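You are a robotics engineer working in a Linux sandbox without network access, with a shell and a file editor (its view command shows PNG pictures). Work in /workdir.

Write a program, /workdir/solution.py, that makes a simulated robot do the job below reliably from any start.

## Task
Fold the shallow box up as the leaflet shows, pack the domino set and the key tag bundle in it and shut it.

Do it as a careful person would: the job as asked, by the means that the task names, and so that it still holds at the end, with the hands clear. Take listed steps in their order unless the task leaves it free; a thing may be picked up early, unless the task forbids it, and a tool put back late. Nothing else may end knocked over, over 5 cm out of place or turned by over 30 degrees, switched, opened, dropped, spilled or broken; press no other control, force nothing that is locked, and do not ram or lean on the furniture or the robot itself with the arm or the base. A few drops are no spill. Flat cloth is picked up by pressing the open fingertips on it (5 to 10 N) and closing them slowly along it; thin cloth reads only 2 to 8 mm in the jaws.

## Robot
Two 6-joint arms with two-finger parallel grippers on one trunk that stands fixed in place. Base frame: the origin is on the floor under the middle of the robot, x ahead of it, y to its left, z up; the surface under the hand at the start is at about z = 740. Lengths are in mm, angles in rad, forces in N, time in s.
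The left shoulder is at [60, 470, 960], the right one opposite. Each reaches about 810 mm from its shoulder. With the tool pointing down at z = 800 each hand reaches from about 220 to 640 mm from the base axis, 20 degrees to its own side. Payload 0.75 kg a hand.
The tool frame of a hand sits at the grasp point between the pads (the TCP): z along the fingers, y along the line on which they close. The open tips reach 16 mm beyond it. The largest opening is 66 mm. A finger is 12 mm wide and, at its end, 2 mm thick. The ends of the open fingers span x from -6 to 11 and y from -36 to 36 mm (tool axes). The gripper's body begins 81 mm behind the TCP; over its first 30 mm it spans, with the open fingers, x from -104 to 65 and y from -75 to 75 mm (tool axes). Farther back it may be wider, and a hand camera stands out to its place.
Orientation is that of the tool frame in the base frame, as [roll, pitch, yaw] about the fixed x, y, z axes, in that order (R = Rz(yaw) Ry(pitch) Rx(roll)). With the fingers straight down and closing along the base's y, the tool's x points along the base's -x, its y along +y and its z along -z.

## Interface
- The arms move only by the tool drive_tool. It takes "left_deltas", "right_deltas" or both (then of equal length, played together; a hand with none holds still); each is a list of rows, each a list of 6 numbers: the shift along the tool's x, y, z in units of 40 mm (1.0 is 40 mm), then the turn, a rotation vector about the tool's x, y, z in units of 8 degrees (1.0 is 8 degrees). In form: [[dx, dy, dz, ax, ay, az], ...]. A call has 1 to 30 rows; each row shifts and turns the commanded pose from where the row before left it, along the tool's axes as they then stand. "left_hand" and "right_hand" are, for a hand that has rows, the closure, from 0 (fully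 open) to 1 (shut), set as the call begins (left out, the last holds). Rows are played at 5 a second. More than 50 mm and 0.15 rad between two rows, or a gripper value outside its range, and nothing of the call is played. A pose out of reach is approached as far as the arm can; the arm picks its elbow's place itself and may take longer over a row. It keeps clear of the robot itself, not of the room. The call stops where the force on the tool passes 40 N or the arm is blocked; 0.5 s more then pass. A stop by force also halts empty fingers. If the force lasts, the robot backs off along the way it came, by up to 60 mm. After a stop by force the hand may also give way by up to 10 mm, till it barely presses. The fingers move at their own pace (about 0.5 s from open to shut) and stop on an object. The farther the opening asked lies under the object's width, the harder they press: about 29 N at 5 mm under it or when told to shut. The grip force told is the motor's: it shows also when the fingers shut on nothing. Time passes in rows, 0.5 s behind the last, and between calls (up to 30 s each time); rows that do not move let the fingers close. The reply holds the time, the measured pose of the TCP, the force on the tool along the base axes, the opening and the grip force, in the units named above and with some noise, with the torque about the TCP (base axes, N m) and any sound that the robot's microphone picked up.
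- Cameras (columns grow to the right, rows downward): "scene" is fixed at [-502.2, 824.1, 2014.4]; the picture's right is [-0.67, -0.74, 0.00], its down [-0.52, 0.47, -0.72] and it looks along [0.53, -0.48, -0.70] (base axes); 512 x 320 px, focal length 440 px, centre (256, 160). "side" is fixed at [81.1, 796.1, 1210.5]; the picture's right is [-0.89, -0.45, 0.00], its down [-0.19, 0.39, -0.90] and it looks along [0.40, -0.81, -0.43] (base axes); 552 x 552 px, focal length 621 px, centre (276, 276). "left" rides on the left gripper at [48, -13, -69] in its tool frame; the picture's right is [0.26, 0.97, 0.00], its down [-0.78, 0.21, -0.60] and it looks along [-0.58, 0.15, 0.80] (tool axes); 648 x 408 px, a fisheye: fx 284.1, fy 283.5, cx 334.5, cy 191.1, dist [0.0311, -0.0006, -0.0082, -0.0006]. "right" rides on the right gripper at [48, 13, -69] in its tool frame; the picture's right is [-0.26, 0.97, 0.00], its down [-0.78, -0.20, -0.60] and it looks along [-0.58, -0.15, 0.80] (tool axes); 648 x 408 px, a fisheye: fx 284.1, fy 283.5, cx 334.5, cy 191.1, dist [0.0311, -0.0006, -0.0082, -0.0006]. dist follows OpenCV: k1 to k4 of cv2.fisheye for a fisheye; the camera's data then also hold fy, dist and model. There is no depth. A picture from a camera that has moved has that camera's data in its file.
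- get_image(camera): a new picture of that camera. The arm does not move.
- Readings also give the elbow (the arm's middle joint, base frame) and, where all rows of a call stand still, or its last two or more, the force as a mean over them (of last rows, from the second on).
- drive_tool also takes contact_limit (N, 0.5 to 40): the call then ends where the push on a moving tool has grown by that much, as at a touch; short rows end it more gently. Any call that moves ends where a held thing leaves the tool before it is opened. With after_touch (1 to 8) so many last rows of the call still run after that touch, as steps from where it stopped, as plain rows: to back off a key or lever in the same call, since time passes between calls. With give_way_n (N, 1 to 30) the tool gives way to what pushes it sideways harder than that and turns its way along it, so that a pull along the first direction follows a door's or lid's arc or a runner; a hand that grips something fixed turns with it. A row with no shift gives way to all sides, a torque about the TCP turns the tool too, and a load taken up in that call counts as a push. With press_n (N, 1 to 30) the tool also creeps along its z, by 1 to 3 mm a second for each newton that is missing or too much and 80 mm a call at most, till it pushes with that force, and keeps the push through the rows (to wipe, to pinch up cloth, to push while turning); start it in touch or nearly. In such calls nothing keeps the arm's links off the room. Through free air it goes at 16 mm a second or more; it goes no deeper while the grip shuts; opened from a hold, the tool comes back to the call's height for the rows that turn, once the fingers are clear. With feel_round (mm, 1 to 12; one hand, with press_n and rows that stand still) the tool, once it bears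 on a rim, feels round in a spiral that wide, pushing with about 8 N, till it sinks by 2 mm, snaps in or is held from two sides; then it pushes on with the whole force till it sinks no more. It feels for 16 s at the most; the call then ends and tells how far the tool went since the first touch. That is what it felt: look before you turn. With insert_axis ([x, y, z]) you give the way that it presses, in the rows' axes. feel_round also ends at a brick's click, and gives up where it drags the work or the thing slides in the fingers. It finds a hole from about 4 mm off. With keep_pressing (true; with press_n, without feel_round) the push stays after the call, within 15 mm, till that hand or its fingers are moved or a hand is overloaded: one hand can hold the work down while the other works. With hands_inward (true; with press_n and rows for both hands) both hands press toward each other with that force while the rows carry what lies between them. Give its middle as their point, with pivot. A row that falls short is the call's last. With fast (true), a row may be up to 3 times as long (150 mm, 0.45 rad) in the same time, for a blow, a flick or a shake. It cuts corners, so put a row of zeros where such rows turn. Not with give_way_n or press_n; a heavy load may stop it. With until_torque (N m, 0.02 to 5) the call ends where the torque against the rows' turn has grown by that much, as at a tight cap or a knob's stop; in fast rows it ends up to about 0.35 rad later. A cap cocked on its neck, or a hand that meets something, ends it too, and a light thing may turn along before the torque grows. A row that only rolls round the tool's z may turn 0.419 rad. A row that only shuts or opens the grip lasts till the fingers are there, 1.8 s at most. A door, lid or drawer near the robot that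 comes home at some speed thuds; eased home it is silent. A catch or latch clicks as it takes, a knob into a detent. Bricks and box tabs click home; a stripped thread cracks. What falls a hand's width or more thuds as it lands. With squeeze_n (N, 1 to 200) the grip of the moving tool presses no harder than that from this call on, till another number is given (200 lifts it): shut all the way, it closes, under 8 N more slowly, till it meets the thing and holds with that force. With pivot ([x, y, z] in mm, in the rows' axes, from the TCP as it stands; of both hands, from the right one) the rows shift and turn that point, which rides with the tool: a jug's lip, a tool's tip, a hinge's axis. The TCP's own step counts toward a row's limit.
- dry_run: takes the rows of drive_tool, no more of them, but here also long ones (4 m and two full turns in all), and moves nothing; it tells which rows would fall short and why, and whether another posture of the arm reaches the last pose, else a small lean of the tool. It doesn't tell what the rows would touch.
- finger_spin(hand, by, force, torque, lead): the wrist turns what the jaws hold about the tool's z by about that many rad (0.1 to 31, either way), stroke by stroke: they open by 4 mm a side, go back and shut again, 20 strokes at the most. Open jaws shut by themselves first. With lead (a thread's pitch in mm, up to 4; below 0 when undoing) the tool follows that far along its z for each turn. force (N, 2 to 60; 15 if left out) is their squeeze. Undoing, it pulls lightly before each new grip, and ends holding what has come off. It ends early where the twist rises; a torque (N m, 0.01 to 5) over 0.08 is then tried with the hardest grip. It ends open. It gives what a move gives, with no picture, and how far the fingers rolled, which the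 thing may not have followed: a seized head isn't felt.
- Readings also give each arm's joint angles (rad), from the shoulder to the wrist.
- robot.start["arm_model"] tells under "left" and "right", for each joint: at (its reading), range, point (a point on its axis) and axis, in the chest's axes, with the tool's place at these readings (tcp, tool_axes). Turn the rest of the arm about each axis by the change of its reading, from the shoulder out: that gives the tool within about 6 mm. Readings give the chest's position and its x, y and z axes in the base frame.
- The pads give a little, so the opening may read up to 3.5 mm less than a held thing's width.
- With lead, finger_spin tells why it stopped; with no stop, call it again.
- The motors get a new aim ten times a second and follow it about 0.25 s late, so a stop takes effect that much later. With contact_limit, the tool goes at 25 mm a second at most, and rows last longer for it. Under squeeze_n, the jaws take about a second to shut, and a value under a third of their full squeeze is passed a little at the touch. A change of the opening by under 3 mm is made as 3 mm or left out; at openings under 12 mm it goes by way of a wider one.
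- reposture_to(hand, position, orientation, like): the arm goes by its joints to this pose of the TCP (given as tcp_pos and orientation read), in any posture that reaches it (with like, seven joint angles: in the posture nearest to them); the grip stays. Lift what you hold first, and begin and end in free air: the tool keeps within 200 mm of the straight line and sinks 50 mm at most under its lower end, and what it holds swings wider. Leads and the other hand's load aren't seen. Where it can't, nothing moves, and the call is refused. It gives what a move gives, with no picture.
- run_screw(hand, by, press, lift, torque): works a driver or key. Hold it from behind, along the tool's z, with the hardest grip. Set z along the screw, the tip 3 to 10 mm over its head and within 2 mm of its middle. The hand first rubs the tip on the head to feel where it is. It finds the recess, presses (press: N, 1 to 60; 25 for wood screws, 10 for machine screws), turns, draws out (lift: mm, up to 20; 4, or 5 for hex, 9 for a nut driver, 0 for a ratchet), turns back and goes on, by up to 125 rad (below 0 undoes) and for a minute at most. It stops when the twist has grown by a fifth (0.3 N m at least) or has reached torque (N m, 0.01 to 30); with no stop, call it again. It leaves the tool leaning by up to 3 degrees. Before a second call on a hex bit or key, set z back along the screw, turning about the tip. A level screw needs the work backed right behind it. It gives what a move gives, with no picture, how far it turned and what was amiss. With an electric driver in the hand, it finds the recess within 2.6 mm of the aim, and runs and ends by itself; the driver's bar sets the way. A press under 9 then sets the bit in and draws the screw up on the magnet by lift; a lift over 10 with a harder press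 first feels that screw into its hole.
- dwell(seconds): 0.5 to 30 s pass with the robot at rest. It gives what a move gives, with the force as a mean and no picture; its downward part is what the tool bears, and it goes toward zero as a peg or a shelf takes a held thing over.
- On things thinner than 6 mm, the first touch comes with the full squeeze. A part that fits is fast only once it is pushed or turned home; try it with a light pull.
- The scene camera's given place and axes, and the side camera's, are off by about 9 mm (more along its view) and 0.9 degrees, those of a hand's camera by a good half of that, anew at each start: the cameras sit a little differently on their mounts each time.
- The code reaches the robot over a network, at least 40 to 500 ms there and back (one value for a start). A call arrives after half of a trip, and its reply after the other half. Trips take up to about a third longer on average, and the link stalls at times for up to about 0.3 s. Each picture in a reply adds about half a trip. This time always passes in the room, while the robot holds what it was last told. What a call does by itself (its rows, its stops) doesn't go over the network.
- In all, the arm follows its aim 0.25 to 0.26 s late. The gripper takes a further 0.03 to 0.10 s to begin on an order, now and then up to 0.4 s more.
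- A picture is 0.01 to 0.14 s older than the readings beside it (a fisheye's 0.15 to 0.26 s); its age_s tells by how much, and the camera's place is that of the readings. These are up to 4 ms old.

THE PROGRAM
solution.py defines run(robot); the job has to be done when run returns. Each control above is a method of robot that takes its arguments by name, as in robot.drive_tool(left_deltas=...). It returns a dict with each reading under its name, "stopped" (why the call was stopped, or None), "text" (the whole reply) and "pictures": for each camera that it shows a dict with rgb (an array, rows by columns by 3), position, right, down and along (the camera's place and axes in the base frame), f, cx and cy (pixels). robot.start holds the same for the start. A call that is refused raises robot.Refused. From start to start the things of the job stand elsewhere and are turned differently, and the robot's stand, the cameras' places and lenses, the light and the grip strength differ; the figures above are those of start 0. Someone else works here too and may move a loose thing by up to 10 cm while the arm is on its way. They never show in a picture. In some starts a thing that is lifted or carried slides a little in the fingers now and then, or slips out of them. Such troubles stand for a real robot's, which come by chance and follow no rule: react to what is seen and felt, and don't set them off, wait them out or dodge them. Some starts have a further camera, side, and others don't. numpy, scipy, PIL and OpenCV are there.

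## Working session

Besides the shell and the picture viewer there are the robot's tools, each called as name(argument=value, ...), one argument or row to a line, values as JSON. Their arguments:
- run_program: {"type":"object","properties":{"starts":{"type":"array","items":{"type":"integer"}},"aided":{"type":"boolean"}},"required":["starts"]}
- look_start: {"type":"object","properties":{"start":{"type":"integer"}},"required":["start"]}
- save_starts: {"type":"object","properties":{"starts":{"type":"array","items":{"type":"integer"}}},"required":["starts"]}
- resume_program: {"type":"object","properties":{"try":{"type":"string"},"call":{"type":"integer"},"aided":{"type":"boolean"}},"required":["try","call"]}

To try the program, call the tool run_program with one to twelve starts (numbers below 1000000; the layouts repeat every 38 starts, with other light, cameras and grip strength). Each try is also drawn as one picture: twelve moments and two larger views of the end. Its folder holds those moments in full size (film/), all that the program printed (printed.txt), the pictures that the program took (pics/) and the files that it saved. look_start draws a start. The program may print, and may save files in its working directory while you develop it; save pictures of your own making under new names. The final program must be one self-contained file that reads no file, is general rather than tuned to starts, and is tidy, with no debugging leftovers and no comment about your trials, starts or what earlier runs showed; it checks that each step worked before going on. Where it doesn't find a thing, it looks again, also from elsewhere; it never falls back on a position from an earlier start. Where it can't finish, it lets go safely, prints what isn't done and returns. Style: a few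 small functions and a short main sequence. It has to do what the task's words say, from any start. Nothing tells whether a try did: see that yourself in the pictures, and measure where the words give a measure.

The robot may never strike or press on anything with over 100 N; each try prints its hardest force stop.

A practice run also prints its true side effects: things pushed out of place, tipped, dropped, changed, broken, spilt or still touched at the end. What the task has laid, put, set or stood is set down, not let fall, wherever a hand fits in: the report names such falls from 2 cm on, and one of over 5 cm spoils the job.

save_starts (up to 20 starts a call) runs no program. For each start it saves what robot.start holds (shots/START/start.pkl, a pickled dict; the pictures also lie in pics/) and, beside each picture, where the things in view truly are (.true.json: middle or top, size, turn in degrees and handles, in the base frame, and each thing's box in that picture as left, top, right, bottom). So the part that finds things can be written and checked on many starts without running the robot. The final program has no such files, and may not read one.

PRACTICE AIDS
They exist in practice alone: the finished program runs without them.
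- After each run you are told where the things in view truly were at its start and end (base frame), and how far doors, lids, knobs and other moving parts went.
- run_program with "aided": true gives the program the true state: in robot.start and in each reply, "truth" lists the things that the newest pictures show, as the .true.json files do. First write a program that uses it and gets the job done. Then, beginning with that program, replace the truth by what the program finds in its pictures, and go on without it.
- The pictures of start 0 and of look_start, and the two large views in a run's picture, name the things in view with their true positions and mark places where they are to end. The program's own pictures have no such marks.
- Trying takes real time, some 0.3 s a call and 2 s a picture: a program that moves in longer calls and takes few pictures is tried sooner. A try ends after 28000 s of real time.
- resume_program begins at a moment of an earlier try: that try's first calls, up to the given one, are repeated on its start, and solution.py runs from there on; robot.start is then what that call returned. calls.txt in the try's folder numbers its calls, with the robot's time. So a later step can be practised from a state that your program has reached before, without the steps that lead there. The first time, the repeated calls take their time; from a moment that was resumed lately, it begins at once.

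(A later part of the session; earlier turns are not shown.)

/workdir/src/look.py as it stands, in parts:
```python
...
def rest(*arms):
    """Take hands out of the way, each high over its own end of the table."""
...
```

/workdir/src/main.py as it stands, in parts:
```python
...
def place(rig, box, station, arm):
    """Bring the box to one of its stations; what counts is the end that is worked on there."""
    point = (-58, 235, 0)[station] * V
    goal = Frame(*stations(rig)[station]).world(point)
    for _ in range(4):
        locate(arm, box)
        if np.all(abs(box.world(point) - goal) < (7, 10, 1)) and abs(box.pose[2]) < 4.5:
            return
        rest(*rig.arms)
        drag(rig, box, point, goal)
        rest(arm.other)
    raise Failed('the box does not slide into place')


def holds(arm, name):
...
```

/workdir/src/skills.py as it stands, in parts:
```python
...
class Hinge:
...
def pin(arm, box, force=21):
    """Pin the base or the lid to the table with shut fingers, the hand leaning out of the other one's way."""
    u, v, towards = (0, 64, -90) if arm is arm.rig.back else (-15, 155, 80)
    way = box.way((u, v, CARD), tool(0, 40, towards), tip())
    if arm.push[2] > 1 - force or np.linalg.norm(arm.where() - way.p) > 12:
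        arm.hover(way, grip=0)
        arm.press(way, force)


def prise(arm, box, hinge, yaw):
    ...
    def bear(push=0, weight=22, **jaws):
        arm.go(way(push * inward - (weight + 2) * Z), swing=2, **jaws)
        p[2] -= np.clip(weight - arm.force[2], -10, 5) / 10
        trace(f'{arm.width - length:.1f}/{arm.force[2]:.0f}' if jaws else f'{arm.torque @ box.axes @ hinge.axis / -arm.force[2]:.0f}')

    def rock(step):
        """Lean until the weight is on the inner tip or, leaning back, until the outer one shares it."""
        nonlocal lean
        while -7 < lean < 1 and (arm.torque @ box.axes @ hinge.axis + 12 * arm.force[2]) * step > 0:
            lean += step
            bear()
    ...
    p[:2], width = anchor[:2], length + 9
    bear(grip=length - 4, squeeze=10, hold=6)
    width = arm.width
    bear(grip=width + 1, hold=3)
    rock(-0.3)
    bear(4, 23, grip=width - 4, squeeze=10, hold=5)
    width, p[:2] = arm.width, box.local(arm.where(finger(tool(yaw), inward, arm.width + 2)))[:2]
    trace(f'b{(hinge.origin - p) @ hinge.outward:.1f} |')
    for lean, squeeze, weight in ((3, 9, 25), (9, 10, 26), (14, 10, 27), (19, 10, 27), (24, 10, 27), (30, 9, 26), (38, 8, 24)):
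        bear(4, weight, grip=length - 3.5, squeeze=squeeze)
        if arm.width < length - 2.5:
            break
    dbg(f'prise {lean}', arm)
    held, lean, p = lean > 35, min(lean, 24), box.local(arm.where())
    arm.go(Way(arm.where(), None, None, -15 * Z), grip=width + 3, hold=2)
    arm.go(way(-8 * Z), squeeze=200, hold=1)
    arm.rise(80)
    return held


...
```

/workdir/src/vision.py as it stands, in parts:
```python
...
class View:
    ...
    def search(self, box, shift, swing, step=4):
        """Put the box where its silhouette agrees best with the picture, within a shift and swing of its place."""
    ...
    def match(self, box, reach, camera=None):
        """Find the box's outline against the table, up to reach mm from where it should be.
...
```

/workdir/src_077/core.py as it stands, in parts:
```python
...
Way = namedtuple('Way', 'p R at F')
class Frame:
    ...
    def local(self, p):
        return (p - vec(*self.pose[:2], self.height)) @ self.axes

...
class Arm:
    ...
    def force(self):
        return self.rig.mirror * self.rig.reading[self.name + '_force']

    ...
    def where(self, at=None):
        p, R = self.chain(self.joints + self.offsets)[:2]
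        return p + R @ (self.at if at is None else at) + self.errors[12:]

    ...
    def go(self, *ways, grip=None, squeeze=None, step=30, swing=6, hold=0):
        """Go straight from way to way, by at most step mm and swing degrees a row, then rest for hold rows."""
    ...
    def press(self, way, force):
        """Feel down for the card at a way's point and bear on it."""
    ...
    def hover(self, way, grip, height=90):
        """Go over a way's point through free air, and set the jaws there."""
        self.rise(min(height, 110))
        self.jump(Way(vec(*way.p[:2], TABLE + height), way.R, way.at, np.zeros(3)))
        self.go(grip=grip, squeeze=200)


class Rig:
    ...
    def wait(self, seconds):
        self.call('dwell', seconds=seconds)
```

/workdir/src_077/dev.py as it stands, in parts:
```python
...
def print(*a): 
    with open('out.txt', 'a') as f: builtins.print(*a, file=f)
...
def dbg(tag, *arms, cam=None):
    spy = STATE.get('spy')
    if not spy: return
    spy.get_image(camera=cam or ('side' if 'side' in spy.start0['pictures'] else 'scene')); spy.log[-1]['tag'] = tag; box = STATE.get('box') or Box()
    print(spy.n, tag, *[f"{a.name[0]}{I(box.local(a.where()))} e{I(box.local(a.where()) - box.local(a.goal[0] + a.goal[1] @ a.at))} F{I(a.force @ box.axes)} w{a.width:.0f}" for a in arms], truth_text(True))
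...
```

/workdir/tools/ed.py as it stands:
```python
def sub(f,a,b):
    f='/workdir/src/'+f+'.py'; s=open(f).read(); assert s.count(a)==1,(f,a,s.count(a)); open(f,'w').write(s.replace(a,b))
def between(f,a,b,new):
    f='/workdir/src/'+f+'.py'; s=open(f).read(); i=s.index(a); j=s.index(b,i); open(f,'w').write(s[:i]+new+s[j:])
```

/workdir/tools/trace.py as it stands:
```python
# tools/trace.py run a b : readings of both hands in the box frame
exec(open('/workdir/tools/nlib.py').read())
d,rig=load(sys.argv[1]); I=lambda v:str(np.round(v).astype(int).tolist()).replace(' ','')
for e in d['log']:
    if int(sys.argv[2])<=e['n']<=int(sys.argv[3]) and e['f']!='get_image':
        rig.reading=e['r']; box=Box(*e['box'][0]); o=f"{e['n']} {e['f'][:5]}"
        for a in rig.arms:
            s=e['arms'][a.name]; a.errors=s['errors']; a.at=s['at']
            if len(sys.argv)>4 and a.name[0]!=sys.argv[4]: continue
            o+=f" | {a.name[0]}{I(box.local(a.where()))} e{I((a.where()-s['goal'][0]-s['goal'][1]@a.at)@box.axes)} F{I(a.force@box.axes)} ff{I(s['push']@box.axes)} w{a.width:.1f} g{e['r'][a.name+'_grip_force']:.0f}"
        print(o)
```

```bash
cd /workdir; cp -r src src_082; sed -n '/== 5 /,/== 17/p' runs/082_start17/out.txt | cut -c1-190 | grep -v "^.*RETRY"
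```

```text
== 5 raise_flap s+ 430
150/18 157/16 164/14 451 swept r[31,-55,16] e[-1,3,-1] F[8,1,16] w0  RBE-79 RFE-79 RS161
457 at [407.7 -90.6 -2.3] s+=96 fe+=-46 be+=-45 | d[-0.1 0.6 -0.5] RBE-45 RS96
== 6 raise_flap s- 457
158/21 164/11 469 swept r[-30,-58,15] e[2,0,-1] F[-3,2,11] w0  LBE-74 LFE-74 LS160 RFE-45
475 at [410.9 -89.1 -1] s-=95 fe-=-42 be-=-39 | d[0 1.1 -0.2] LBE-42 LFE-42 LS95
== 7 fold_front_ear 1 475
484 ear r[91,-111,25] e[0,0,1] F[1,0,3] w2  RFE-25
487 twisted r[59,-48,24] e[0,-2,1] F[-4,-4,2] w2  RFE148 RS88
494 at [411.3 -88.7 -0.9] s+=90 fe+=89 | d[-0.6 0.6 -0.1] RFE88 RS90
== 8 fold_front_ear -1 494
503 ear r[-90,-111,23] e[0,0,0] F[1,0,7] w2  LFE-25
506 twisted r[-58,-47,22] e[1,-1,0] F[3,3,-1] w2  LFE149 LS89
513 at [411.3 -88.2 -0.8] s-=90 fe-=87 | d[0.4 1 0.1] LFE88
== 9 roll_front 513
524 wall up r[-7,-54,84] e[-7,7,0] F[-2,-2,0] w20  
531 rolled r[-5,-64,39] e[-5,2,-5] F[-2,0,0] w20  
536 at [410.9 -89.1 -0.9] front=1 top=-1 inner=9 | d[0.1 0.2 -0.1] 
561 wall up r[-5,-54,83] e[-5,7,0] F[-2,-2,1] w20  
568 rolled r[-5,-64,39] e[-5,1,-6] F[-1,-2,1] w20  
573 at [412 -90.1 -0.8] front=1 top=-1 inner=9 | d[0.1 0.1 -0] 
599 wall up r[-5,-55,84] e[-5,6,1] F[-2,-2,0] w20  
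606 rolled r[-5,-63,40] e[-5,3,-5] F[-2,-2,0] w20  
611 at [411.6 -88.1 -0.8] front=1 top=-2 inner=9 | d[-0.3 1.2 -0] 
636 wall up r[-5,-53,84] e[-5,8,1] F[-2,-3,0] w20  
643 rolled r[-4,-63,40] e[-4,3,-5] F[-2,-1,0] w20  
648 at [410 -85.8 -1.1] front=2 top=-2 inner=9 | d[0.1 1.4 -0.2] 
674 wall up r[-2,-59,85] e[-2,2,2] F[-2,-5,2] w20  FW90 IW22 LFE90 RFE90 WT16
681 rolled r[-3,-61,44] e[-3,5,-1] F[-2,-1,5] w20  FW88 IW24 WT96
686 at [410.1 -86.1 -1] front=52 top=56 inner=14 | d[0.2 0.1 -0.1] FW51 IW14 LFE88 RFE88 WT56
== 10 lock_front 686
703 deep r[-1,-81,9] e[-1,2,0] F[3,1,-2] w19  FW89 IW85 LFE90 RFE90 WT82
705 pinched r[-1,-78,10] e[-1,1,1] F[0,2,-4] w8  IW109 WT71
707 heard: click, click
712 tucked  IW99 WT80
719 pressed r[0,-77,51] e[0,0,0] F[3,1,24] w0  IW90 WT90
725 at [410.4 -86.9 -0.7] front=93 top=86 inner=90 | d[-0.5 -1.6 -0.9] 
== 11 loosen w+ 725
-25 -26 -24 -25 -12 -8 35 8.4/12 8.4/13 12 8.2/26 b8.4 | 8.1/18 7.7/20 7.3/24 6.9/23 6.4/24 -4.0/24 756 prise 30 l[57,234,3] e[-6,-1,1] F[2,2,24] w37  RLW10
764 at [408.4 -85.2 0.4] w+=10 | d[-0.5 0 -0.8] 
-21 -25 -24 -22 -20 -5 35 9.1/14 9.1/17 22 18 -22 7.6/26 b8.7 | 6.9/18 6.4/16 6.0/22 5.5/24 4.8/24 3.6/20 1.7/19 802 prise 38 l[59,234,4] e[-4,-1,1] F[8,-3,19] w43  RLW56
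810 at [406.3 -85.2 1.5] w+=26 | d[-0.6 -0 -0.7] RLW26
== 12 loosen w- 810
F19 F16 F16 [-2,0] 837 at [421.3 -73 1.8] | d[0.4 0.2 -0.4] 
-20 -25 -24 32 10.1/23 10.1/22 9 9.9/18 b10.8 | 9.7/21 9.3/23 -2.6/20 856 prise 14 l[-56,239,3] e[5,1,-2] F[-1,-5,20] w39  
864 at [421.9 -74.3 1.4] w-=13 | d[-0 -1.1 -0.8] 
-23 -24 -25 34 7.5/22 7.5/20 22 26 -27 4.8/23 b6.8 | 4.3/22 4.1/23 3.7/25 3.4/24 3.0/26 -1.9/22 -2.0/21 898 prise 38 l[-63,237,3] e[3,0,-1] F[-4,-6,21] w39  LLW9
906 at [421.9 -75.4 1.2] w-=16 | d[-1 -0.2 -0] 
== 13 loosen flap 906
F11 F14 F13 [3,1] 934 at [417 -74.5 1.3] | d[0.1 -1.3 0.1] 
-20 -24 3 7 33 9.1/23 9.1/24 23 11 9.0/20 b8.6 | 8.7/22 8.4/24 8.0/22 7.6/24 7.1/24 6.5/23 5.4/22 959 prise 38 l[-2,274,3] e[-1,-2,-1] F[7,5,22] w46  LF46
967 at [416.8 -75.1 1.3] flap=20 | d[-0.1 -0.9 -0.9] LF18
== 14 raise_flap w+ 967
972 REFUSED reposture_to it found no way there; nothing moved
980 REFUSED reposture_to it found no way there; nothing moved
168/4 1002 swept l[37,231,9] e[-6,-4,-4] F[1,0,5] w0  RLW172
1008 at [415.7 -76.6 1.7] w+=104 | d[-1.2 -0.4 -0.5] RLW103
== 15 raise_flap w- 1008
169/1 1019 swept l[-38,240,10] e[5,5,-4] F[-1,1,1] w0  LLW11
1025 at [416.1 -77.2 1.5] w-=17 | d[0.2 0 -0.6] 
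-24 -25 14 7.1/24 7.1/24 17 -19 3.8/19 b6.6 | 2.6/23 2.3/23 2.0/23 1.7/23 1.2/25 0.8/25 0.0/23 1058 prise 38 l[-63,238,4] e[2,1,-1] F[-5,-5,23] w41  LLW55
1066 at [415 -77.7 1] w-=26 | d[0.1 -0.5 -0.2] LLW24
1071 REFUSED reposture_to it found no way there; nothing moved
163/4 1095 swept l[-39,237,12] e[4,2,-1] F[-3,1,3] w0  LLW165
1101 at [413.9 -78.4 0.7] w-=97 | d[0 -0.2 -0.5] LLW99
== 16 raise_flap flap 1101
108/1 1112 swept l[0,275,32] e[0,-2,0] F[-1,3,2] w0  LF110
1118 at [412.5 -79.4 -0.2] flap=65 | d[-0.4 -0.2 -0.3] LF64
== 17 fold_back_ear 1 1118
```

```bash
cd /workdir; grep -h " prise " runs/082_start33/out.txt runs/082_start24/out.txt | cut -c1-200
```

```text
-29 -31 -31 -30 2 36 7.9/13 7.9/14 -5 7.9/26 b9.4 | 7.9/18 7.6/20 7.0/22 6.5/22 5.9/21 5.3/24 -3.4/18 405 prise 38 r[61,-59,-1] e[-6,1,0] F[7,1,18] w46  RS16
-30 -29 -28 -27 35 7.3/21 7.0/24 14 -30 4.1/14 b6.5 | 2.4/24 2.1/20 1.8/22 1.5/23 1.5/24 1.0/25 0.1/23 484 prise 38 r[-69,-63,1] e[1,-2,-2] F[-7,5,23] w50  LS41
-26 -28 -26 -28 35 9.4/22 9.2/24 26 1 6.5/25 b6.5 | 6.0/20 5.7/20 5.4/22 5.1/22 4.8/24 4.8/23 4.2/23 522 prise 38 r[-5,-130,1] e[-2,1,-1] F[5,-7,23] w51  IW30 WT12
-25 -28 -25 -26 26 10.6/13 10.9/20 -5 9.5/26 b8.2 | 9.2/17 8.6/19 8.3/20 7.7/23 7.1/24 -3.0/23 729 prise 30 l[57,235,2] e[-7,-1,-1] F[3,1,23] w38  RLW11
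-24 -21 -21 -23 -11 36 8.9/15 8.9/18 22 1 8.6/30 b9.1 | 8.3/17 7.7/19 7.1/22 6.5/21 5.7/25 4.8/23 2.5/19 772 prise 38 l[59,234,3] e[-3,-1,2] F[8,-2,19] w44  RLW59
-22 -25 -26 20 9.7/22 9.7/21 23 -11 6.0/18 b6.0 | 4.2/21 4.2/22 -4.2/20 804 prise 14 l[-62,238,2] e[4,1,-2] F[-2,-5,20] w37  
-23 -24 -25 -24 31 8.9/21 8.9/22 15 3 7.7/21 b8.6 | 7.4/21 7.1/21 -4.5/20 841 prise 14 l[-58,238,3] e[5,1,-2] F[-3,-3,20] w37  
-24 -26 -26 9 12 34 9.5/23 9.5/22 16 18 7 8.0/21 b8.0 | 7.7/22 7.4/23 7.1/25 -5.3/20 881 prise 19 l[-59,239,1] e[5,2,-3] F[0,-6,20] w36  LLW3
-25 -24 -26 -24 34 7.7/20 7.7/21 22 21 -21 4.5/20 b6.5 | 3.9/22 3.6/23 3.4/23 3.1/25 2.8/24 2.2/25 1.3/22 923 prise 38 l[-64,237,3] e[1,1,-1] F[-5,-7,22] w43  LLW46
-20 -24 -25 -1 32 8.0/21 8.0/23 16 -24 8.6/19 b9.2 | 8.3/22 8.0/24 7.7/25 7.2/25 6.9/25 6.0/25 -4.2/21 961 prise 38 l[-5,270,0] e[-4,-6,-3] F[6,3,21] w36  LF17
-27 -32 -28 -29 17 9.2/12 9.2/16 14 -26 7.6/24 b7.6 | 6.7/17 6.5/20 6.0/22 5.6/21 5.3/25 4.6/24 2.9/19 251 prise 38 l[65,-57,1] e[-4,0,2] F[9,2,19] w53  LS45
-28 -27 -26 -26 -25 17 6.5/22 6.5/22 22 -31 4.0/20 b5.5 | 3.7/21 3.5/23 3.1/23 2.8/26 2.4/24 2.0/24 1.3/23 289 prise 38 l[-70,-61,2] e[1,-1,-1] F[-6,3,23] w51  RS42
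-26 -31 -29 3 33 8.5/20 8.5/20 16 9 6.4/18 b7.9 | 5.3/21 5.1/22 4.9/23 4.4/22 4.2/23 3.8/24 3.3/24 327 prise 38 l[-5,-129,1] e[-2,2,-1] F[5,-6,24] w50  IW32 WT10
-27 -28 -26 -26 27 9.6/14 9.6/17 18 -10 8.2/27 b7.2 | 7.8/18 7.5/21 6.9/24 6.6/25 6.0/24 5.5/24 3.9/21 539 prise 38 r[62,236,4] e[-3,0,2] F[8,-3,21] w45  LLW47
-23 -21 -25 7 34 8.6/22 8.6/22 14 1 7.8/20 b9.2 | 7.7/21 7.1/23 6.8/25 2.4/24 -4.2/21 574 prise 24 r[-59,238,2] e[4,2,-2] F[-3,-4,21] w37  RLW5
-21 -24 -24 21 8.0/22 8.0/22 22 -24 5.3/17 b6.3 | 4.8/22 4.2/23 4.1/22 3.7/22 3.3/24 2.8/25 1.4/23 615 prise 38 r[-64,239,4] e[2,2,0] F[-4,-6,23] w43  RLW48
-20 -21 3 17 8.9/23 8.9/24 27 17 -22 6.6/24 b5.6 | 5.3/22 5.0/22 4.8/25 4.4/24 4.1/25 3.5/26 2.3/24 652 prise 38 r[-2,278,3] e[-1,-1,-1] F[5,6,24] w43  LF44
```

```bash
cd /workdir; python tools/trace.py 082_start17 517 524 r;python tools/trace.py 082_start17 667 674 r; echo; python tools/trace.py 077_start9 757 764 l; grep -h "inner=" runs/08[12]*/out.txt | grep -v front= | cut -c1-100; grep -h "wall up" runs/08[12]*/out.txt | cut -c1-100
```

```text
518 repos | r[0,-193,87] e[59,-144,-53] F[2,0,-3] ff[0,0,0] w66.0 g0
519 drive | r[0,-194,87] e[0,0,-3] F[-1,0,-2] ff[0,0,0] w0.0 g22
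520 drive | r[-1,-193,15] e[-1,1,-1] F[0,0,0] ff[0,0,0] w0.0 g23
521 drive | r[1,-187,6] e[1,-1,0] F[-2,-5,2] ff[0,2,0] w0.0 g22
522 drive | r[-4,-98,83] e[-4,6,0] F[-2,-1,0] ff[0,2,0] w0.0 g23
523 drive | r[-7,-54,84] e[-7,7,0] F[-2,-2,0] ff[0,2,0] w20.0 g0
667 drive | r[-61,-50,144] e[-1,0,4] F[-1,-1,1] ff[0,0,0] w66.0 g0
668 repos | r[1,-193,87] e[61,-144,-53] F[2,0,-2] ff[0,0,0] w66.0 g0
669 drive | r[0,-194,87] e[0,0,-3] F[3,1,-1] ff[0,0,0] w0.0 g21
670 drive | r[0,-193,14] e[0,0,-2] F[0,0,0] ff[0,0,0] w0.0 g21
671 drive | r[-1,-186,5] e[-1,0,-2] F[-3,-5,1] ff[0,2,0] w0.0 g21
672 drive | r[-1,-103,84] e[-1,1,1] F[-3,-3,2] ff[0,2,0] w0.0 g21
673 drive | r[-2,-59,85] e[-2,2,2] F[-2,-5,2] ff[0,2,0] w19.6 g0

758 repos | l[1,-194,87] e[60,-143,-53] F[3,0,-2] ff[0,0,0] w66.0 g0
759 drive | l[0,-194,87] e[0,0,-3] F[2,0,-1] ff[0,0,0] w0.0 g18
760 drive | l[-1,-194,15] e[-1,0,-1] F[-1,0,0] ff[0,0,0] w0.0 g19
761 drive | l[-1,-187,5] e[-1,-2,-1] F[-3,-8,3] ff[0,2,0] w0.0 g19
762 drive | l[-1,-103,85] e[-1,1,1] F[-2,-3,1] ff[0,2,0] w0.0 g18
763 drive | l[-2,-58,84] e[-2,3,1] F[-4,-4,1] ff[0,2,0] w19.6 g0
297 at [409.3 -92.7 -1.2] inner=12 | d[1.4 0.9 -0.2] IW9 WT0
362 at [402.7 -81.8 -0.3] inner=11 | d[0.4 -0.2 -0.2] IW9 WT0
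348 at [404.8 -84.6 -2.6] inner=12 | d[-0.4 -0.5 0.3] IW10 WT0
277 at [398.3 -86.5 -0.3] inner=12 | d[-0.2 -0.2 -0.8] IW11 WT0
430 at [412 -92.6 -1.1] inner=10 | d[-0.9 0.6 -0.3] IW8 WT0
335 at [404.9 -92.8 1] inner=12 | d[-1.7 -0.3 -0.2] IW11 WT0
530 at [414.3 -93.2 -1.5] inner=10 | d[-0.2 -0.1 0.2] IW9 WT1
333 at [412.2 -93.4 -0.4] inner=13 | d[-2 -0.4 -0.4] IW12 WT0
394 wall up r[-2,-58,86] e[-2,2,2] F[-2,-4,2] w20  FW90 IW26 LFE90 RFE90 WT18
457 wall up l[-3,-58,84] e[-3,3,1] F[-2,-4,1] w20  FW90 IW32 LFE90 RFE90 WT14
441 wall up r[-1,-59,84] e[-1,2,1] F[-1,-5,1] w19  FW90 IW28 LFE90 RFE90 WT14
370 wall up r[-2,-58,85] e[-2,3,2] F[-2,-3,2] w20  FW90 IW31 LFE90 RFE90 WT12
524 wall up r[-7,-54,84] e[-7,7,0] F[-2,-2,0] w20  
561 wall up r[-5,-54,83] e[-5,7,0] F[-2,-2,1] w20  
599 wall up r[-5,-55,84] e[-5,6,1] F[-2,-2,0] w20  
636 wall up r[-5,-53,84] e[-5,8,1] F[-2,-3,0] w20  
674 wall up r[-2,-59,85] e[-2,2,2] F[-2,-5,2] w20  FW90 IW22 LFE90 RFE90 WT16
428 wall up l[-2,-60,84] e[-2,1,1] F[-2,-5,1] w20  FW90 IW28 LFE90 WT12
624 wall up r[-2,-58,85] e[-2,3,2] F[-3,-3,2] w20  FW90 IW25 LFE90 RFE90 WT18
428 wall up r[-3,-58,86] e[-3,3,2] F[-2,-3,2] w20  FW90 IW30 RFE90 WT10
```

```bash
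cd /workdir; python - <<'EOF'
exec(open('tools/ed.py').read())
sub('skills', '''        """Lean until the weight is on the inner tip or, leaning back, until the outer one shares it."""
        nonlocal lean
        while -7 < lean < 1 and (arm.torque @ box.axes @ hinge.axis + 12 * arm.force[2]) * step > 0:
''', '''        """Lean until the weight is on the inner tip or, leaning back, on the outer one."""
        nonlocal lean
        while -7 < lean < 1 and np.sign(step) * arm.torque @ box.axes @ hinge.axis > -12 * arm.force[2]:
''')
between('skills', "    for lean, squeeze, weight in", "    arm.go(Way(arm.where(), None, None, -15", '''    for lean, squeeze, weight in ((3, 9, 25), (9, 10, 26), (14, 10, 27), (19, 10, 27), (24, 10, 27), (30, 9, 26),
                                  (38, 8, 24), (45, 7, 22)):
        before = arm.width
        bear(4, weight, grip=length - 3.5, squeeze=squeeze)
        if arm.width < length - 2.8 or lean > 5 and arm.width < before - 3.5:
            break
    else:
        arm.rig.wait(3)
    dbg(f'prise {lean}', arm)
    held, lean, p = lean > 40, min(lean, 24), box.local(arm.where())
''')
sub('skills', '''        arm.hover(way, grip=0)
        arm.press(way, force)
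''', '''        rest(arm.other)
        arm.hover(way, grip=0)
        arm.press(way, force)
''')
EOF
sed -n '/== 2 /,/== 3 /p' runs/082_start33/out.txt | cut -c1-150; grep -h -o "F[0-9F ]*\[[-0-9,]*\].* at .*|" runs/08[12]*/out.txt | wc -l
```

```text
== 2 loosen s+ 123
127 at [418.8 -44.8 -19.7] | d[-0.6 0.2 0.1] 
F10 F12 F13 F13 F15 F15 [-1,-6] F12 F12 F13 [-1,6] 168 at [417.3 -96.1 -14.4] | d[-1.1 -0 0.4] 
F10 F12 F13 F16 F16 F15 [-2,-6] F12 F14 F13 [1,6] 209 at [415.6 -99.7 -11.6] | d[-0.8 0.3 0.2] 
F10 F12 F13 F14 F15 F16 [-2,-6] F10 F26 F8 [1,3] 250 at [413.5 -99.5 -8.7] | d[-0.9 -0.4 0.1] 
F10 F12 F15 F13 F15 F16 [-2,-5] F14 F17 F11 [1,5] 287 RETRY the box does not slide into place r[0,-21,90] e[-1,2,0] F[-1,-1,-2] w0 l[-89,500,249] e[1,
296 at [415.4 -99.9 -6.7] | d[-0.1 -0.8 0.1] 
F9 F11 F14 F15 F16 F17 [-3,-4] F11 F27 F8 [3,0] 337 at [410.2 -96.8 -4.7] | d[-1.2 -0.7 0.1] 
F9 F15 F12 F13 F14 F14 [0,-3] F13 F19 F12 [-1,7] 378 at [413.7 -102 -3.3] | d[-0.7 -1 0.5] 
-29 -31 -31 -30 2 36 7.9/13 7.9/14 -5 7.9/26 b9.4 | 7.9/18 7.6/20 7.0/22 6.5/22 5.9/21 5.3/24 -3.4/18 405 prise 38 r[61,-59,-1] e[-6,1,0] F[7,1,18] w4
413 at [409.2 -101.4 -4.8] s+=16 | d[0.8 -0.3 0] 
== 3 loosen s- 413
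47
```

```bash
cd /workdir; python - <<'EOF'
import re,glob
for f in sorted(glob.glob('runs/08[012]*/out.txt')):
    last=None; o=[]
    for l in open(f):
        m=re.search(r' at \[([-\d. ]+)\]',l)
        if not m: continue
        p=[float(x) for x in m.group(1).split()]
        F=re.match(r'((?:F-?\d+ ){6})(\[[-\d,]+\])',l)
        if F and last and abs(last[2])>6: o.append(f"{last[2]:.0f}>{p[2]:.0f} ({F.group(1).replace('F','').strip()} {F.group(2)})")
        last=p
    print(f[5:-8],*o)
EOF
python tools/trace.py 082_start33 137 152 | cut -c1-140
```

```text
080_start9 -32>-13 (10 12 13 13 14 15 [-10,-12]) -13>-4 (8 12 12 14 14 15 [-8,-9])
081_start1 9>1 (17 17 16 17 16 16 [5,1])
081_start12 41>7 (19 19 16 19 12 15 [0,-1]) 7>2 (22 16 19 15 17 15 [2,1])
081_start13
082_start13 -10>-5 (9 10 14 15 16 16 [-2,-7])
082_start15 18>1 (20 18 18 12 20 14 [3,1])
082_start17 -8>-6 (9 12 15 16 14 15 [-1,-6]) -6>-3 (9 12 13 13 14 14 [-1,-4])
082_start24 20>2 (21 18 17 15 16 16 [1,0])
082_start33 -20>-14 (10 12 13 13 15 15 [-1,-6]) -14>-12 (10 12 13 16 16 15 [-2,-6]) -12>-9 (10 12 13 14 15 16 [-2,-6]) -7>-5 (9 11 14 15 16 17 [-3,-4])
082_start7 -13>-4 (9 10 14 16 17 16 [-7,-7]) -6>-2 (9 10 14 15 14 14 [-1,-4])
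137 drive | r[1,-17,4] e[1,3,7] F[-2,-6,11] ff[0,0,0] w0.0 g23 | l[-251,382,249] e[1,0,-1] F[1,0,0] ff[0,0,0] w46.7 g0
138 drive | r[1,-17,3] e[0,0,-1] F[0,1,10] ff[0,0,-10] w0.0 g23 | l[-251,382,249] e[1,0,-1] F[2,0,-1] ff[0,0,0] w46.7 g0
139 repos | r[1,-16,3] e[0,1,-1] F[0,1,10] ff[0,0,-10] w0.0 g22 | l[-2,207,96] e[250,-175,-154] F[-3,0,0] ff[0,0,0] w46.7 g0
140 drive | r[1,-16,3] e[0,1,-1] F[-1,-1,10] ff[0,0,-10] w0.0 g23 | l[-1,206,95] e[-1,1,5] F[-2,1,1] ff[0,0,0] w0.0 g23
141 drive | r[0,-17,3] e[-1,0,-1] F[0,0,11] ff[0,0,-10] w0.0 g23 | l[0,206,14] e[0,1,1] F[1,0,0] ff[0,0,0] w0.0 g22
142 drive | r[0,-17,3] e[-1,0,-1] F[-1,0,10] ff[0,0,-10] w0.0 g23 | l[-1,206,7] e[-1,1,0] F[-1,0,1] ff[0,0,0] w0.0 g23
143 drive | r[0,-17,3] e[-1,0,-1] F[-2,-1,10] ff[0,0,-10] w0.0 g23 | l[-1,206,5] e[-1,1,0] F[-2,1,3] ff[0,0,0] w0.0 g22
144 drive | r[0,-17,3] e[-1,0,-1] F[-1,-1,11] ff[0,0,-10] w0.0 g23 | l[1,205,5] e[1,0,2] F[-2,1,3] ff[0,0,0] w0.0 g22
145 drive | r[0,-17,3] e[-1,0,-1] F[-1,-1,10] ff[0,0,-10] w0.0 g23 | l[1,205,5] e[1,0,4] F[-2,1,4] ff[0,0,0] w0.0 g23
146 drive | r[0,-17,3] e[-1,0,-1] F[0,0,10] ff[0,0,-10] w0.0 g24 | l[2,205,6] e[2,0,7] F[-6,2,10] ff[0,0,0] w0.0 g23
147 drive | r[1,-16,4] e[0,1,0] F[-1,-1,10] ff[0,0,-10] w0.0 g23 | l[2,205,5] e[0,0,-1] F[4,-2,14] ff[0,0,-16] w0.0 g23
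148 drive | r[0,-16,4] e[-1,1,0] F[-1,-2,12] ff[0,0,-10] w0.0 g23 | l[-14,206,5] e[-1,2,-1] F[7,1,10] ff[-4,0,-16] w0.0 g24
149 drive | r[0,-16,4] e[-1,1,0] F[-1,-1,11] ff[0,0,-10] w0.0 g22 | l[-27,206,6] e[-1,3,0] F[9,1,12] ff[-4,0,-20] w0.0 g23
150 drive | r[0,-16,4] e[-1,1,0] F[-1,-1,12] ff[0,0,-10] w0.0 g23 | l[-41,204,5] e[-2,3,-1] F[9,0,13] ff[-4,-1,-23] w0.0 g23
151 drive | r[-1,-16,3] e[-2,1,-1] F[-2,-1,11] ff[0,0,-10] w0.0 g23 | l[-53,203,4] e[0,5,-1] F[9,1,13] ff[-4,-1,-25] w0.0 g23
152 drive | r[-2,-15,3] e[-3,1,-1] F[-2,0,12] ff[0,0,-10] w0.0 g23 | l[-65,201,5] e[0,6,0] F[9,3,15] ff[-4,-1,-26] w0.0 g23
```

```bash
cd /workdir && ls && wc -l src/* && cat src/main.py
```

```text
dev
pics
runs
shots
solution.py
src
src_061
src_066
src_068
src_070
src_077
src_082
start0
tools
v
  321 src/core.py
   91 src/dev.py
    1 src/exp.py
  128 src/look.py
  287 src/main.py
  341 src/skills.py
  272 src/vision.py
 1441 total
# ---------------------------------------------------------------- moving things

def stations(rig):
    """Where the box is to lie for its front, for its lid and for packing, so that all is in reach.

    The flaps on the near side lie either well on the table or well over its edge, where no finger catches on it."""
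    x = np.clip(402, rig.edge + 86, rig.edge + 96) if rig.edge > 290 else max(410, rig.edge + 150)
    beyond = max(0, x - 400)
    return vec(x, -85 - 1.5 * beyond, 0), vec(x, -85 + 0.75 * beyond, 0), vec(400 + 0.9 * beyond, -20 + 0.3 * beyond, 0)


def touch(arm, box, end, force):
    """Press on the hand's end of the box, at a point that it can follow until the box lies at `end`."""
    leans = ((0, 25, 70), (0, 40, 55), (-40, 40, 55), (45, 25, 90))
    choices = [(vec(u, v, CARD), tool(0, tilt, -arm.side * towards))
               for v in ((205, 245, 270) if arm.side > 0 else (-20, -50, -105)) for u, tilt, towards in leans]
    for p, R in choices:
        points = [frame.world(p) for frame in (box, end)]
        if all(arm.rig.over_table(q - 12 * U) and arm.reaches(Way(q + z * Z, R, tip(), None)) for q in points for z in (0, 90)):
            way = Way(points[0], R, tip(), 0 * Z)
            arm.hover(way, grip=0)
            arm.press(way, force)
            return box.local(arm.where())
    raise Failed('the box is out of reach')


def slide(arm, points):
    """Draw the card along with the pressing fingertip, which gives a little."""
    flat, height, weight = vec(1, 1, 0), arm.target() * Z, 16
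    for last, p in zip(points, points[1:]):
        heading = unit((p - last) * flat)
        arm.go(Way(p * flat + height + 2 * heading, None, None, 4.5 * heading - weight * Z), step=10)
        weight = np.clip(weight + 0.7 * (16 - arm.force[2]), 8, 26)
        trace(f'F{arm.force[2]:.0f}')
    trace(f'{I((p - arm.where())[:2])}')
    arm.bear(-4 * Z)
    arm.rise(90)


def drag(rig, box, point, goal):
    """Turn the box square about a fingertip of the front hand, then slide a point of it to a goal with that hand."""
    yaw = box.pose[2] if abs(box.pose[2]) < 2.5 else -np.sign(box.pose[2])
    end = Frame.through(point, goal, yaw)
    p = touch(rig.front, box, end, 10)
    if yaw != box.pose[2]:
        frames = [Frame.through(p, box.world(p), angle) for angle in np.linspace(box.pose[2], yaw, 7)]
        q = touch(rig.back, box, frames[-1], 16)
        slide(rig.back, [frame.world(q) for frame in frames])
        rest(rig.back)
    rig.front.bear(-16 * Z)
    slide(rig.front, np.linspace(rig.front.where(), end.world(p), 4))
    box.pose = end.pose


def place(rig, box, station, arm):
    """Bring the box to one of its stations; what counts is the end that is worked on there."""
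    point = (-58, 235, 0)[station] * V
    goal = Frame(*stations(rig)[station]).world(point)
    for _ in range(4):
        locate(arm, box)
        if np.all(abs(box.world(point) - goal) < (7, 10, 1)) and abs(box.pose[2]) < 4.5:
            return
        rest(*rig.arms)
        drag(rig, box, point, goal)
        rest(arm.other)
    raise Failed('the box does not slide into place')


def holds(arm, name):
    return abs(arm.width - THINGS[name][1:]).min() < 6


def pick_up(arm, name, place, R):
    """Take a thing across its width and lift it."""
    arm.hover(place.way(12 * Z, R, tip()), grip=min(OPEN, THINGS[name][1] + 18))
    check(arm.lower(place.way(12 * Z), 20) < 6, f'the fingers do not pass the {name}')
    arm.go(grip=0, hold=3)
    dbg('grasp', arm)
    check(holds(arm, name), f'the {name} is not between the fingers')
    arm.rise(90)


def put_down(arm, name, place, R):
    """Carry the thing in the hand to a place and let go of it once it stands."""
    arm.go(place.way(90 * Z, R), swing=8, hold=1)
    check(holds(arm, name), f'the {name} has slipped out of the hand')
    check(arm.lower(place.way(10 * Z), 56) < 16, f'something lies under the {name}')
    dbg('down', arm)
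    arm.go(grip=arm.width + 7, hold=2)
    arm.rise(100)


def move_thing(rig, name, source, goal):
    """Move a thing from one place to another; where that fails, it is put back."""
    arm = arm_for(rig, source)
    R = grasp_tool(arm, source)
    pick_up(arm, name, source, R)
    try:
        put_down(arm, name, goal, R)
        rig.things[name] = goal
    except Failed:
        arm.resync()
        if holds(arm, name):
            arm.rise(90)
            put_down(arm, name, source, R)
        raise


# ---------------------------------------------------------------- the steps

def free_table(rig, box):
    """The part of the table that neither the box nor the hands will pass over."""
    first, _, last = stations(rig)
    seen = cv2.morphologyEx(np.uint8(table_map(rig)), cv2.MORPH_OPEN, np.ones((9, 9)))
    table, (x, y, _) = cv2.fillConvexPoly(seen, cv2.convexHull(cv2.findNonZero(seen)), 1), ROOM.points().T
    busy = np.uint8((abs(x - first[0]) < 150) & (y > first[1] - 235) & (y < last[1] + 360)).T
    for f in np.linspace(0, 1, 10):
        busy |= Box(*box.pose + f * (first - box.pose)).silhouette(vec(0, 0, 1e7), ROOM)
    return table & ~cv2.dilate(busy, np.ones((9, 9)))


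def lay_ready(rig, box, name):
    """See that a thing to be packed lies out of the way and in easy reach."""
    free, (length, width, _), source = free_table(rig, box), THINGS[name], find_thing(rig, box, name)
    arm = arm_for(rig, source)
    outline = source.world([(u * length / 2, v * width / 2, 0) for u in (-1, 0, 1) for v in (-1, 1)])
    column, row = np.int32(ROOM.pixels(outline, vec(0, 0, 1e7))).T
    dbg(f'{name} {source.pose} {free[row, column]}')
    if not free[row, column].all() or not np.allclose(grasp_tool(arm, source), GRASP):
        spots = ROOM.points()[cv2.erode(free, np.ones((39, 21))) > 0]
        spot = spots[np.linalg.norm(spots - vec(440, 430 * arm.side, TABLE), axis=1).argmin()]
        move_thing(rig, name, source, Frame(*spot[:2]))
    rest(arm)


def loosen(rig, box, name):
    """Break a flap's crease so that the flap stands off the table."""
    hinge = CREASES[name]
    arm = rig.arms[int(hinge.origin[1] > 0)]
    place(rig, box, int(arm is rig.back), arm)
    box.expected = {name: 20}
    held = prise(arm, box, hinge, -90 * arm.side * abs(hinge.outward[0]))
    box.angles[name] = max(box.angles[name], 15 * held)
    locate(arm, box)
    check(held, 'the flap slipped off the finger')
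    box.loose.add(name)


def raise_flap(rig, box, name):
    """Fold a side, a wing or the lid's flap so far over that it stays up."""
    hinge = CREASES[name]
    arm = rig.arms[int(hinge.origin[1] > 0)]
    end, least = (108, 50) if name == 'flap' else (160, 88)
    ears = [('front ear', name[1]), ('back ear', name[1])] if arm is rig.front else []
    if name not in box.loose:
        loosen(rig, box, name)
    locate(arm, box)
    pin(arm.other, box)
    box.expected = {name: 0.6 * end, **dict.fromkeys(ears, -45)}
    reached = sweep(arm, box, hinge, end + 3 * bool(ears))
    locate(arm, box)
    if box.angles[name] < 35:
        box.loose.remove(name)
        box.angles.update(dict.fromkeys(ears, 0))
    check(reached and box.angles[name] > least, 'the flap does not stay up')


def fold_front_ear(rig, box, s):
    locate(rig.front, box)
    pin(rig.back, box)
    box.expected = {('side', s): 90, ('front ear', s): 87}
    twist_ear(rig.front, box, s)
    locate(rig.front, box)
    check(box.angles['front ear', s] > 65, 'the ear does not stay in')


def roll_front(rig, box):
    locate(rig.front, box)
    pin(rig.back, box)
    box.expected = {'front': 52, 'top': 54, 'inner': 22}
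    roll_top(rig.front, box)
    locate(rig.front, box)
    check(box.angles['front'] > 35 and box.angles['top'] + box.angles['inner'] > 50, 'the front wall is not rolled over')


def lock_front(rig, box):
    locate(rig.front, box)
    pin(rig.back, box)
    box.expected = {'front': 90, 'top': 90, 'inner': 90}
    if box.angles['front'] < 80 or not rig.clicks:
        tuck_inner_wall(rig.front, box)
    dbg('tucked')
    press_top(rig.front, box)
    locate(rig.front, box)
    check(box.angles['front'] > 80 and rig.clicks, 'the tabs are not in their slots')
    box.angles.update(front=90, top=90, inner=90)


def fold_back_ear(rig, box, s):
    place(rig, box, 2, rig.back)
    clamp_front(rig.front, box)
    box.expected = {('back ear', s): 103}
    push_ear(rig.back, box, s)
    unclamp(rig.front, box)
    locate(rig.back, box)
    check(box.angles['back ear', s] > 80, 'the ear does not stay in')


def pack(rig, box, name):
    """Lay a thing across the box, where it leaves room for the other one and for the lid's wings and flap."""
    width, in_front = THINGS[name][1], name == min(THINGS, key=lambda thing: rig.things[thing].pose[1])
    slot = vec(0, width / 2 - 46.5 if in_front else 54 - width / 2, CARD)
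    place(rig, box, 2, rig.back)
    for _ in range(4):
        rest(*rig.arms)
        source = find_thing(rig, box, name)
        error = np.r_[(box.local(source.world(0 * Z)) - slot)[:2], (source.pose[2] - box.pose[2] + 90) % 180 - 90]
        dbg(f'{name} off {error}')
        if np.all(abs(error) < (5, 7, 6)):
            return rest(*rig.arms)
        move_thing(rig, name, source, Frame(*box.world(slot)[:2], box.pose[2], CARD))
    raise Failed(f'the {name} does not lie in its place')


def shut_lid(rig, box):
    place(rig, box, 2, rig.back)
    clamp_front(rig.front, box)
    box.expected = {'back': 88, 'lid': 92}
    if box.angles['back'] < 25:
        break_back(rig.back, box)
    swing_lid(rig, box)
    tuck_flap(rig, box)
    rest(*rig.arms)
    rig.wait(10)
    locate(rig.front, box)
    check(box.angles['back'] + box.angles['lid'] > 172, 'the lid does not stay shut')


STEPS = [
    *((f'lay the {name} ready', lay_ready, name) for name in THINGS),
    *(('break the creases of the tray', loosen, name) for name in (('side', 1), ('side', -1), 'inner')),
    *(('raise the sides', raise_flap, ('side', s)) for s in (1, -1)),
    *(('fold the front ears in', fold_front_ear, s) for s in (1, -1)),
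    ('roll the front wall over', roll_front),
    ('lock the front wall', lock_front),
    *(('break the creases of the lid', loosen, name) for name in (('wing', 1), ('wing', -1), 'flap')),
    *(('raise the wings and the flap', raise_flap, name) for name in (('wing', 1), ('wing', -1), 'flap')),
    *(('fold the back ears in', fold_back_ear, s) for s in (1, -1)),
    *((f'pack the {name}', pack, name) for name in THINGS),
    ('shut the lid', shut_lid)]


# ---------------------------------------------------------------- the whole job

def let_go(rig):
    """Ease off, open the fingers a little and take both hands away."""
    for arm in rig.arms:
        arm.resync()
    for arm in rig.arms:
        with suppress(Failed):
            arm.go(grip=arm.width + 12 * (arm.width > 1), squeeze=200, hold=3)
            rest(arm)


def attempt(rig, step, *arguments, tries=6):
    """Do a step, again if need be."""
    for _ in range(tries):
        try:
            return step(rig, *arguments)
        except (Failed, ValueError, cv2.error) as trouble:
            reason = trouble
            dbg(f'RETRY {trouble}', *rig.arms)
            let_go(rig)
    raise Failed(reason)


def run(robot):
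    rig, done = Rig(robot), 0
    try:
        box = attempt(rig, survey, tries=2)
        for done, (_, step, *arguments) in enumerate(STEPS):
            attempt(rig, step, box, *arguments)
    except Failed as trouble:
        print(f'Stopped: {trouble}. Not done:', ', '.join(dict.fromkeys(step[0] for step in STEPS[done:])))
    else:
        rest(*rig.arms)
        print('The box is folded, packed and shut.')
```

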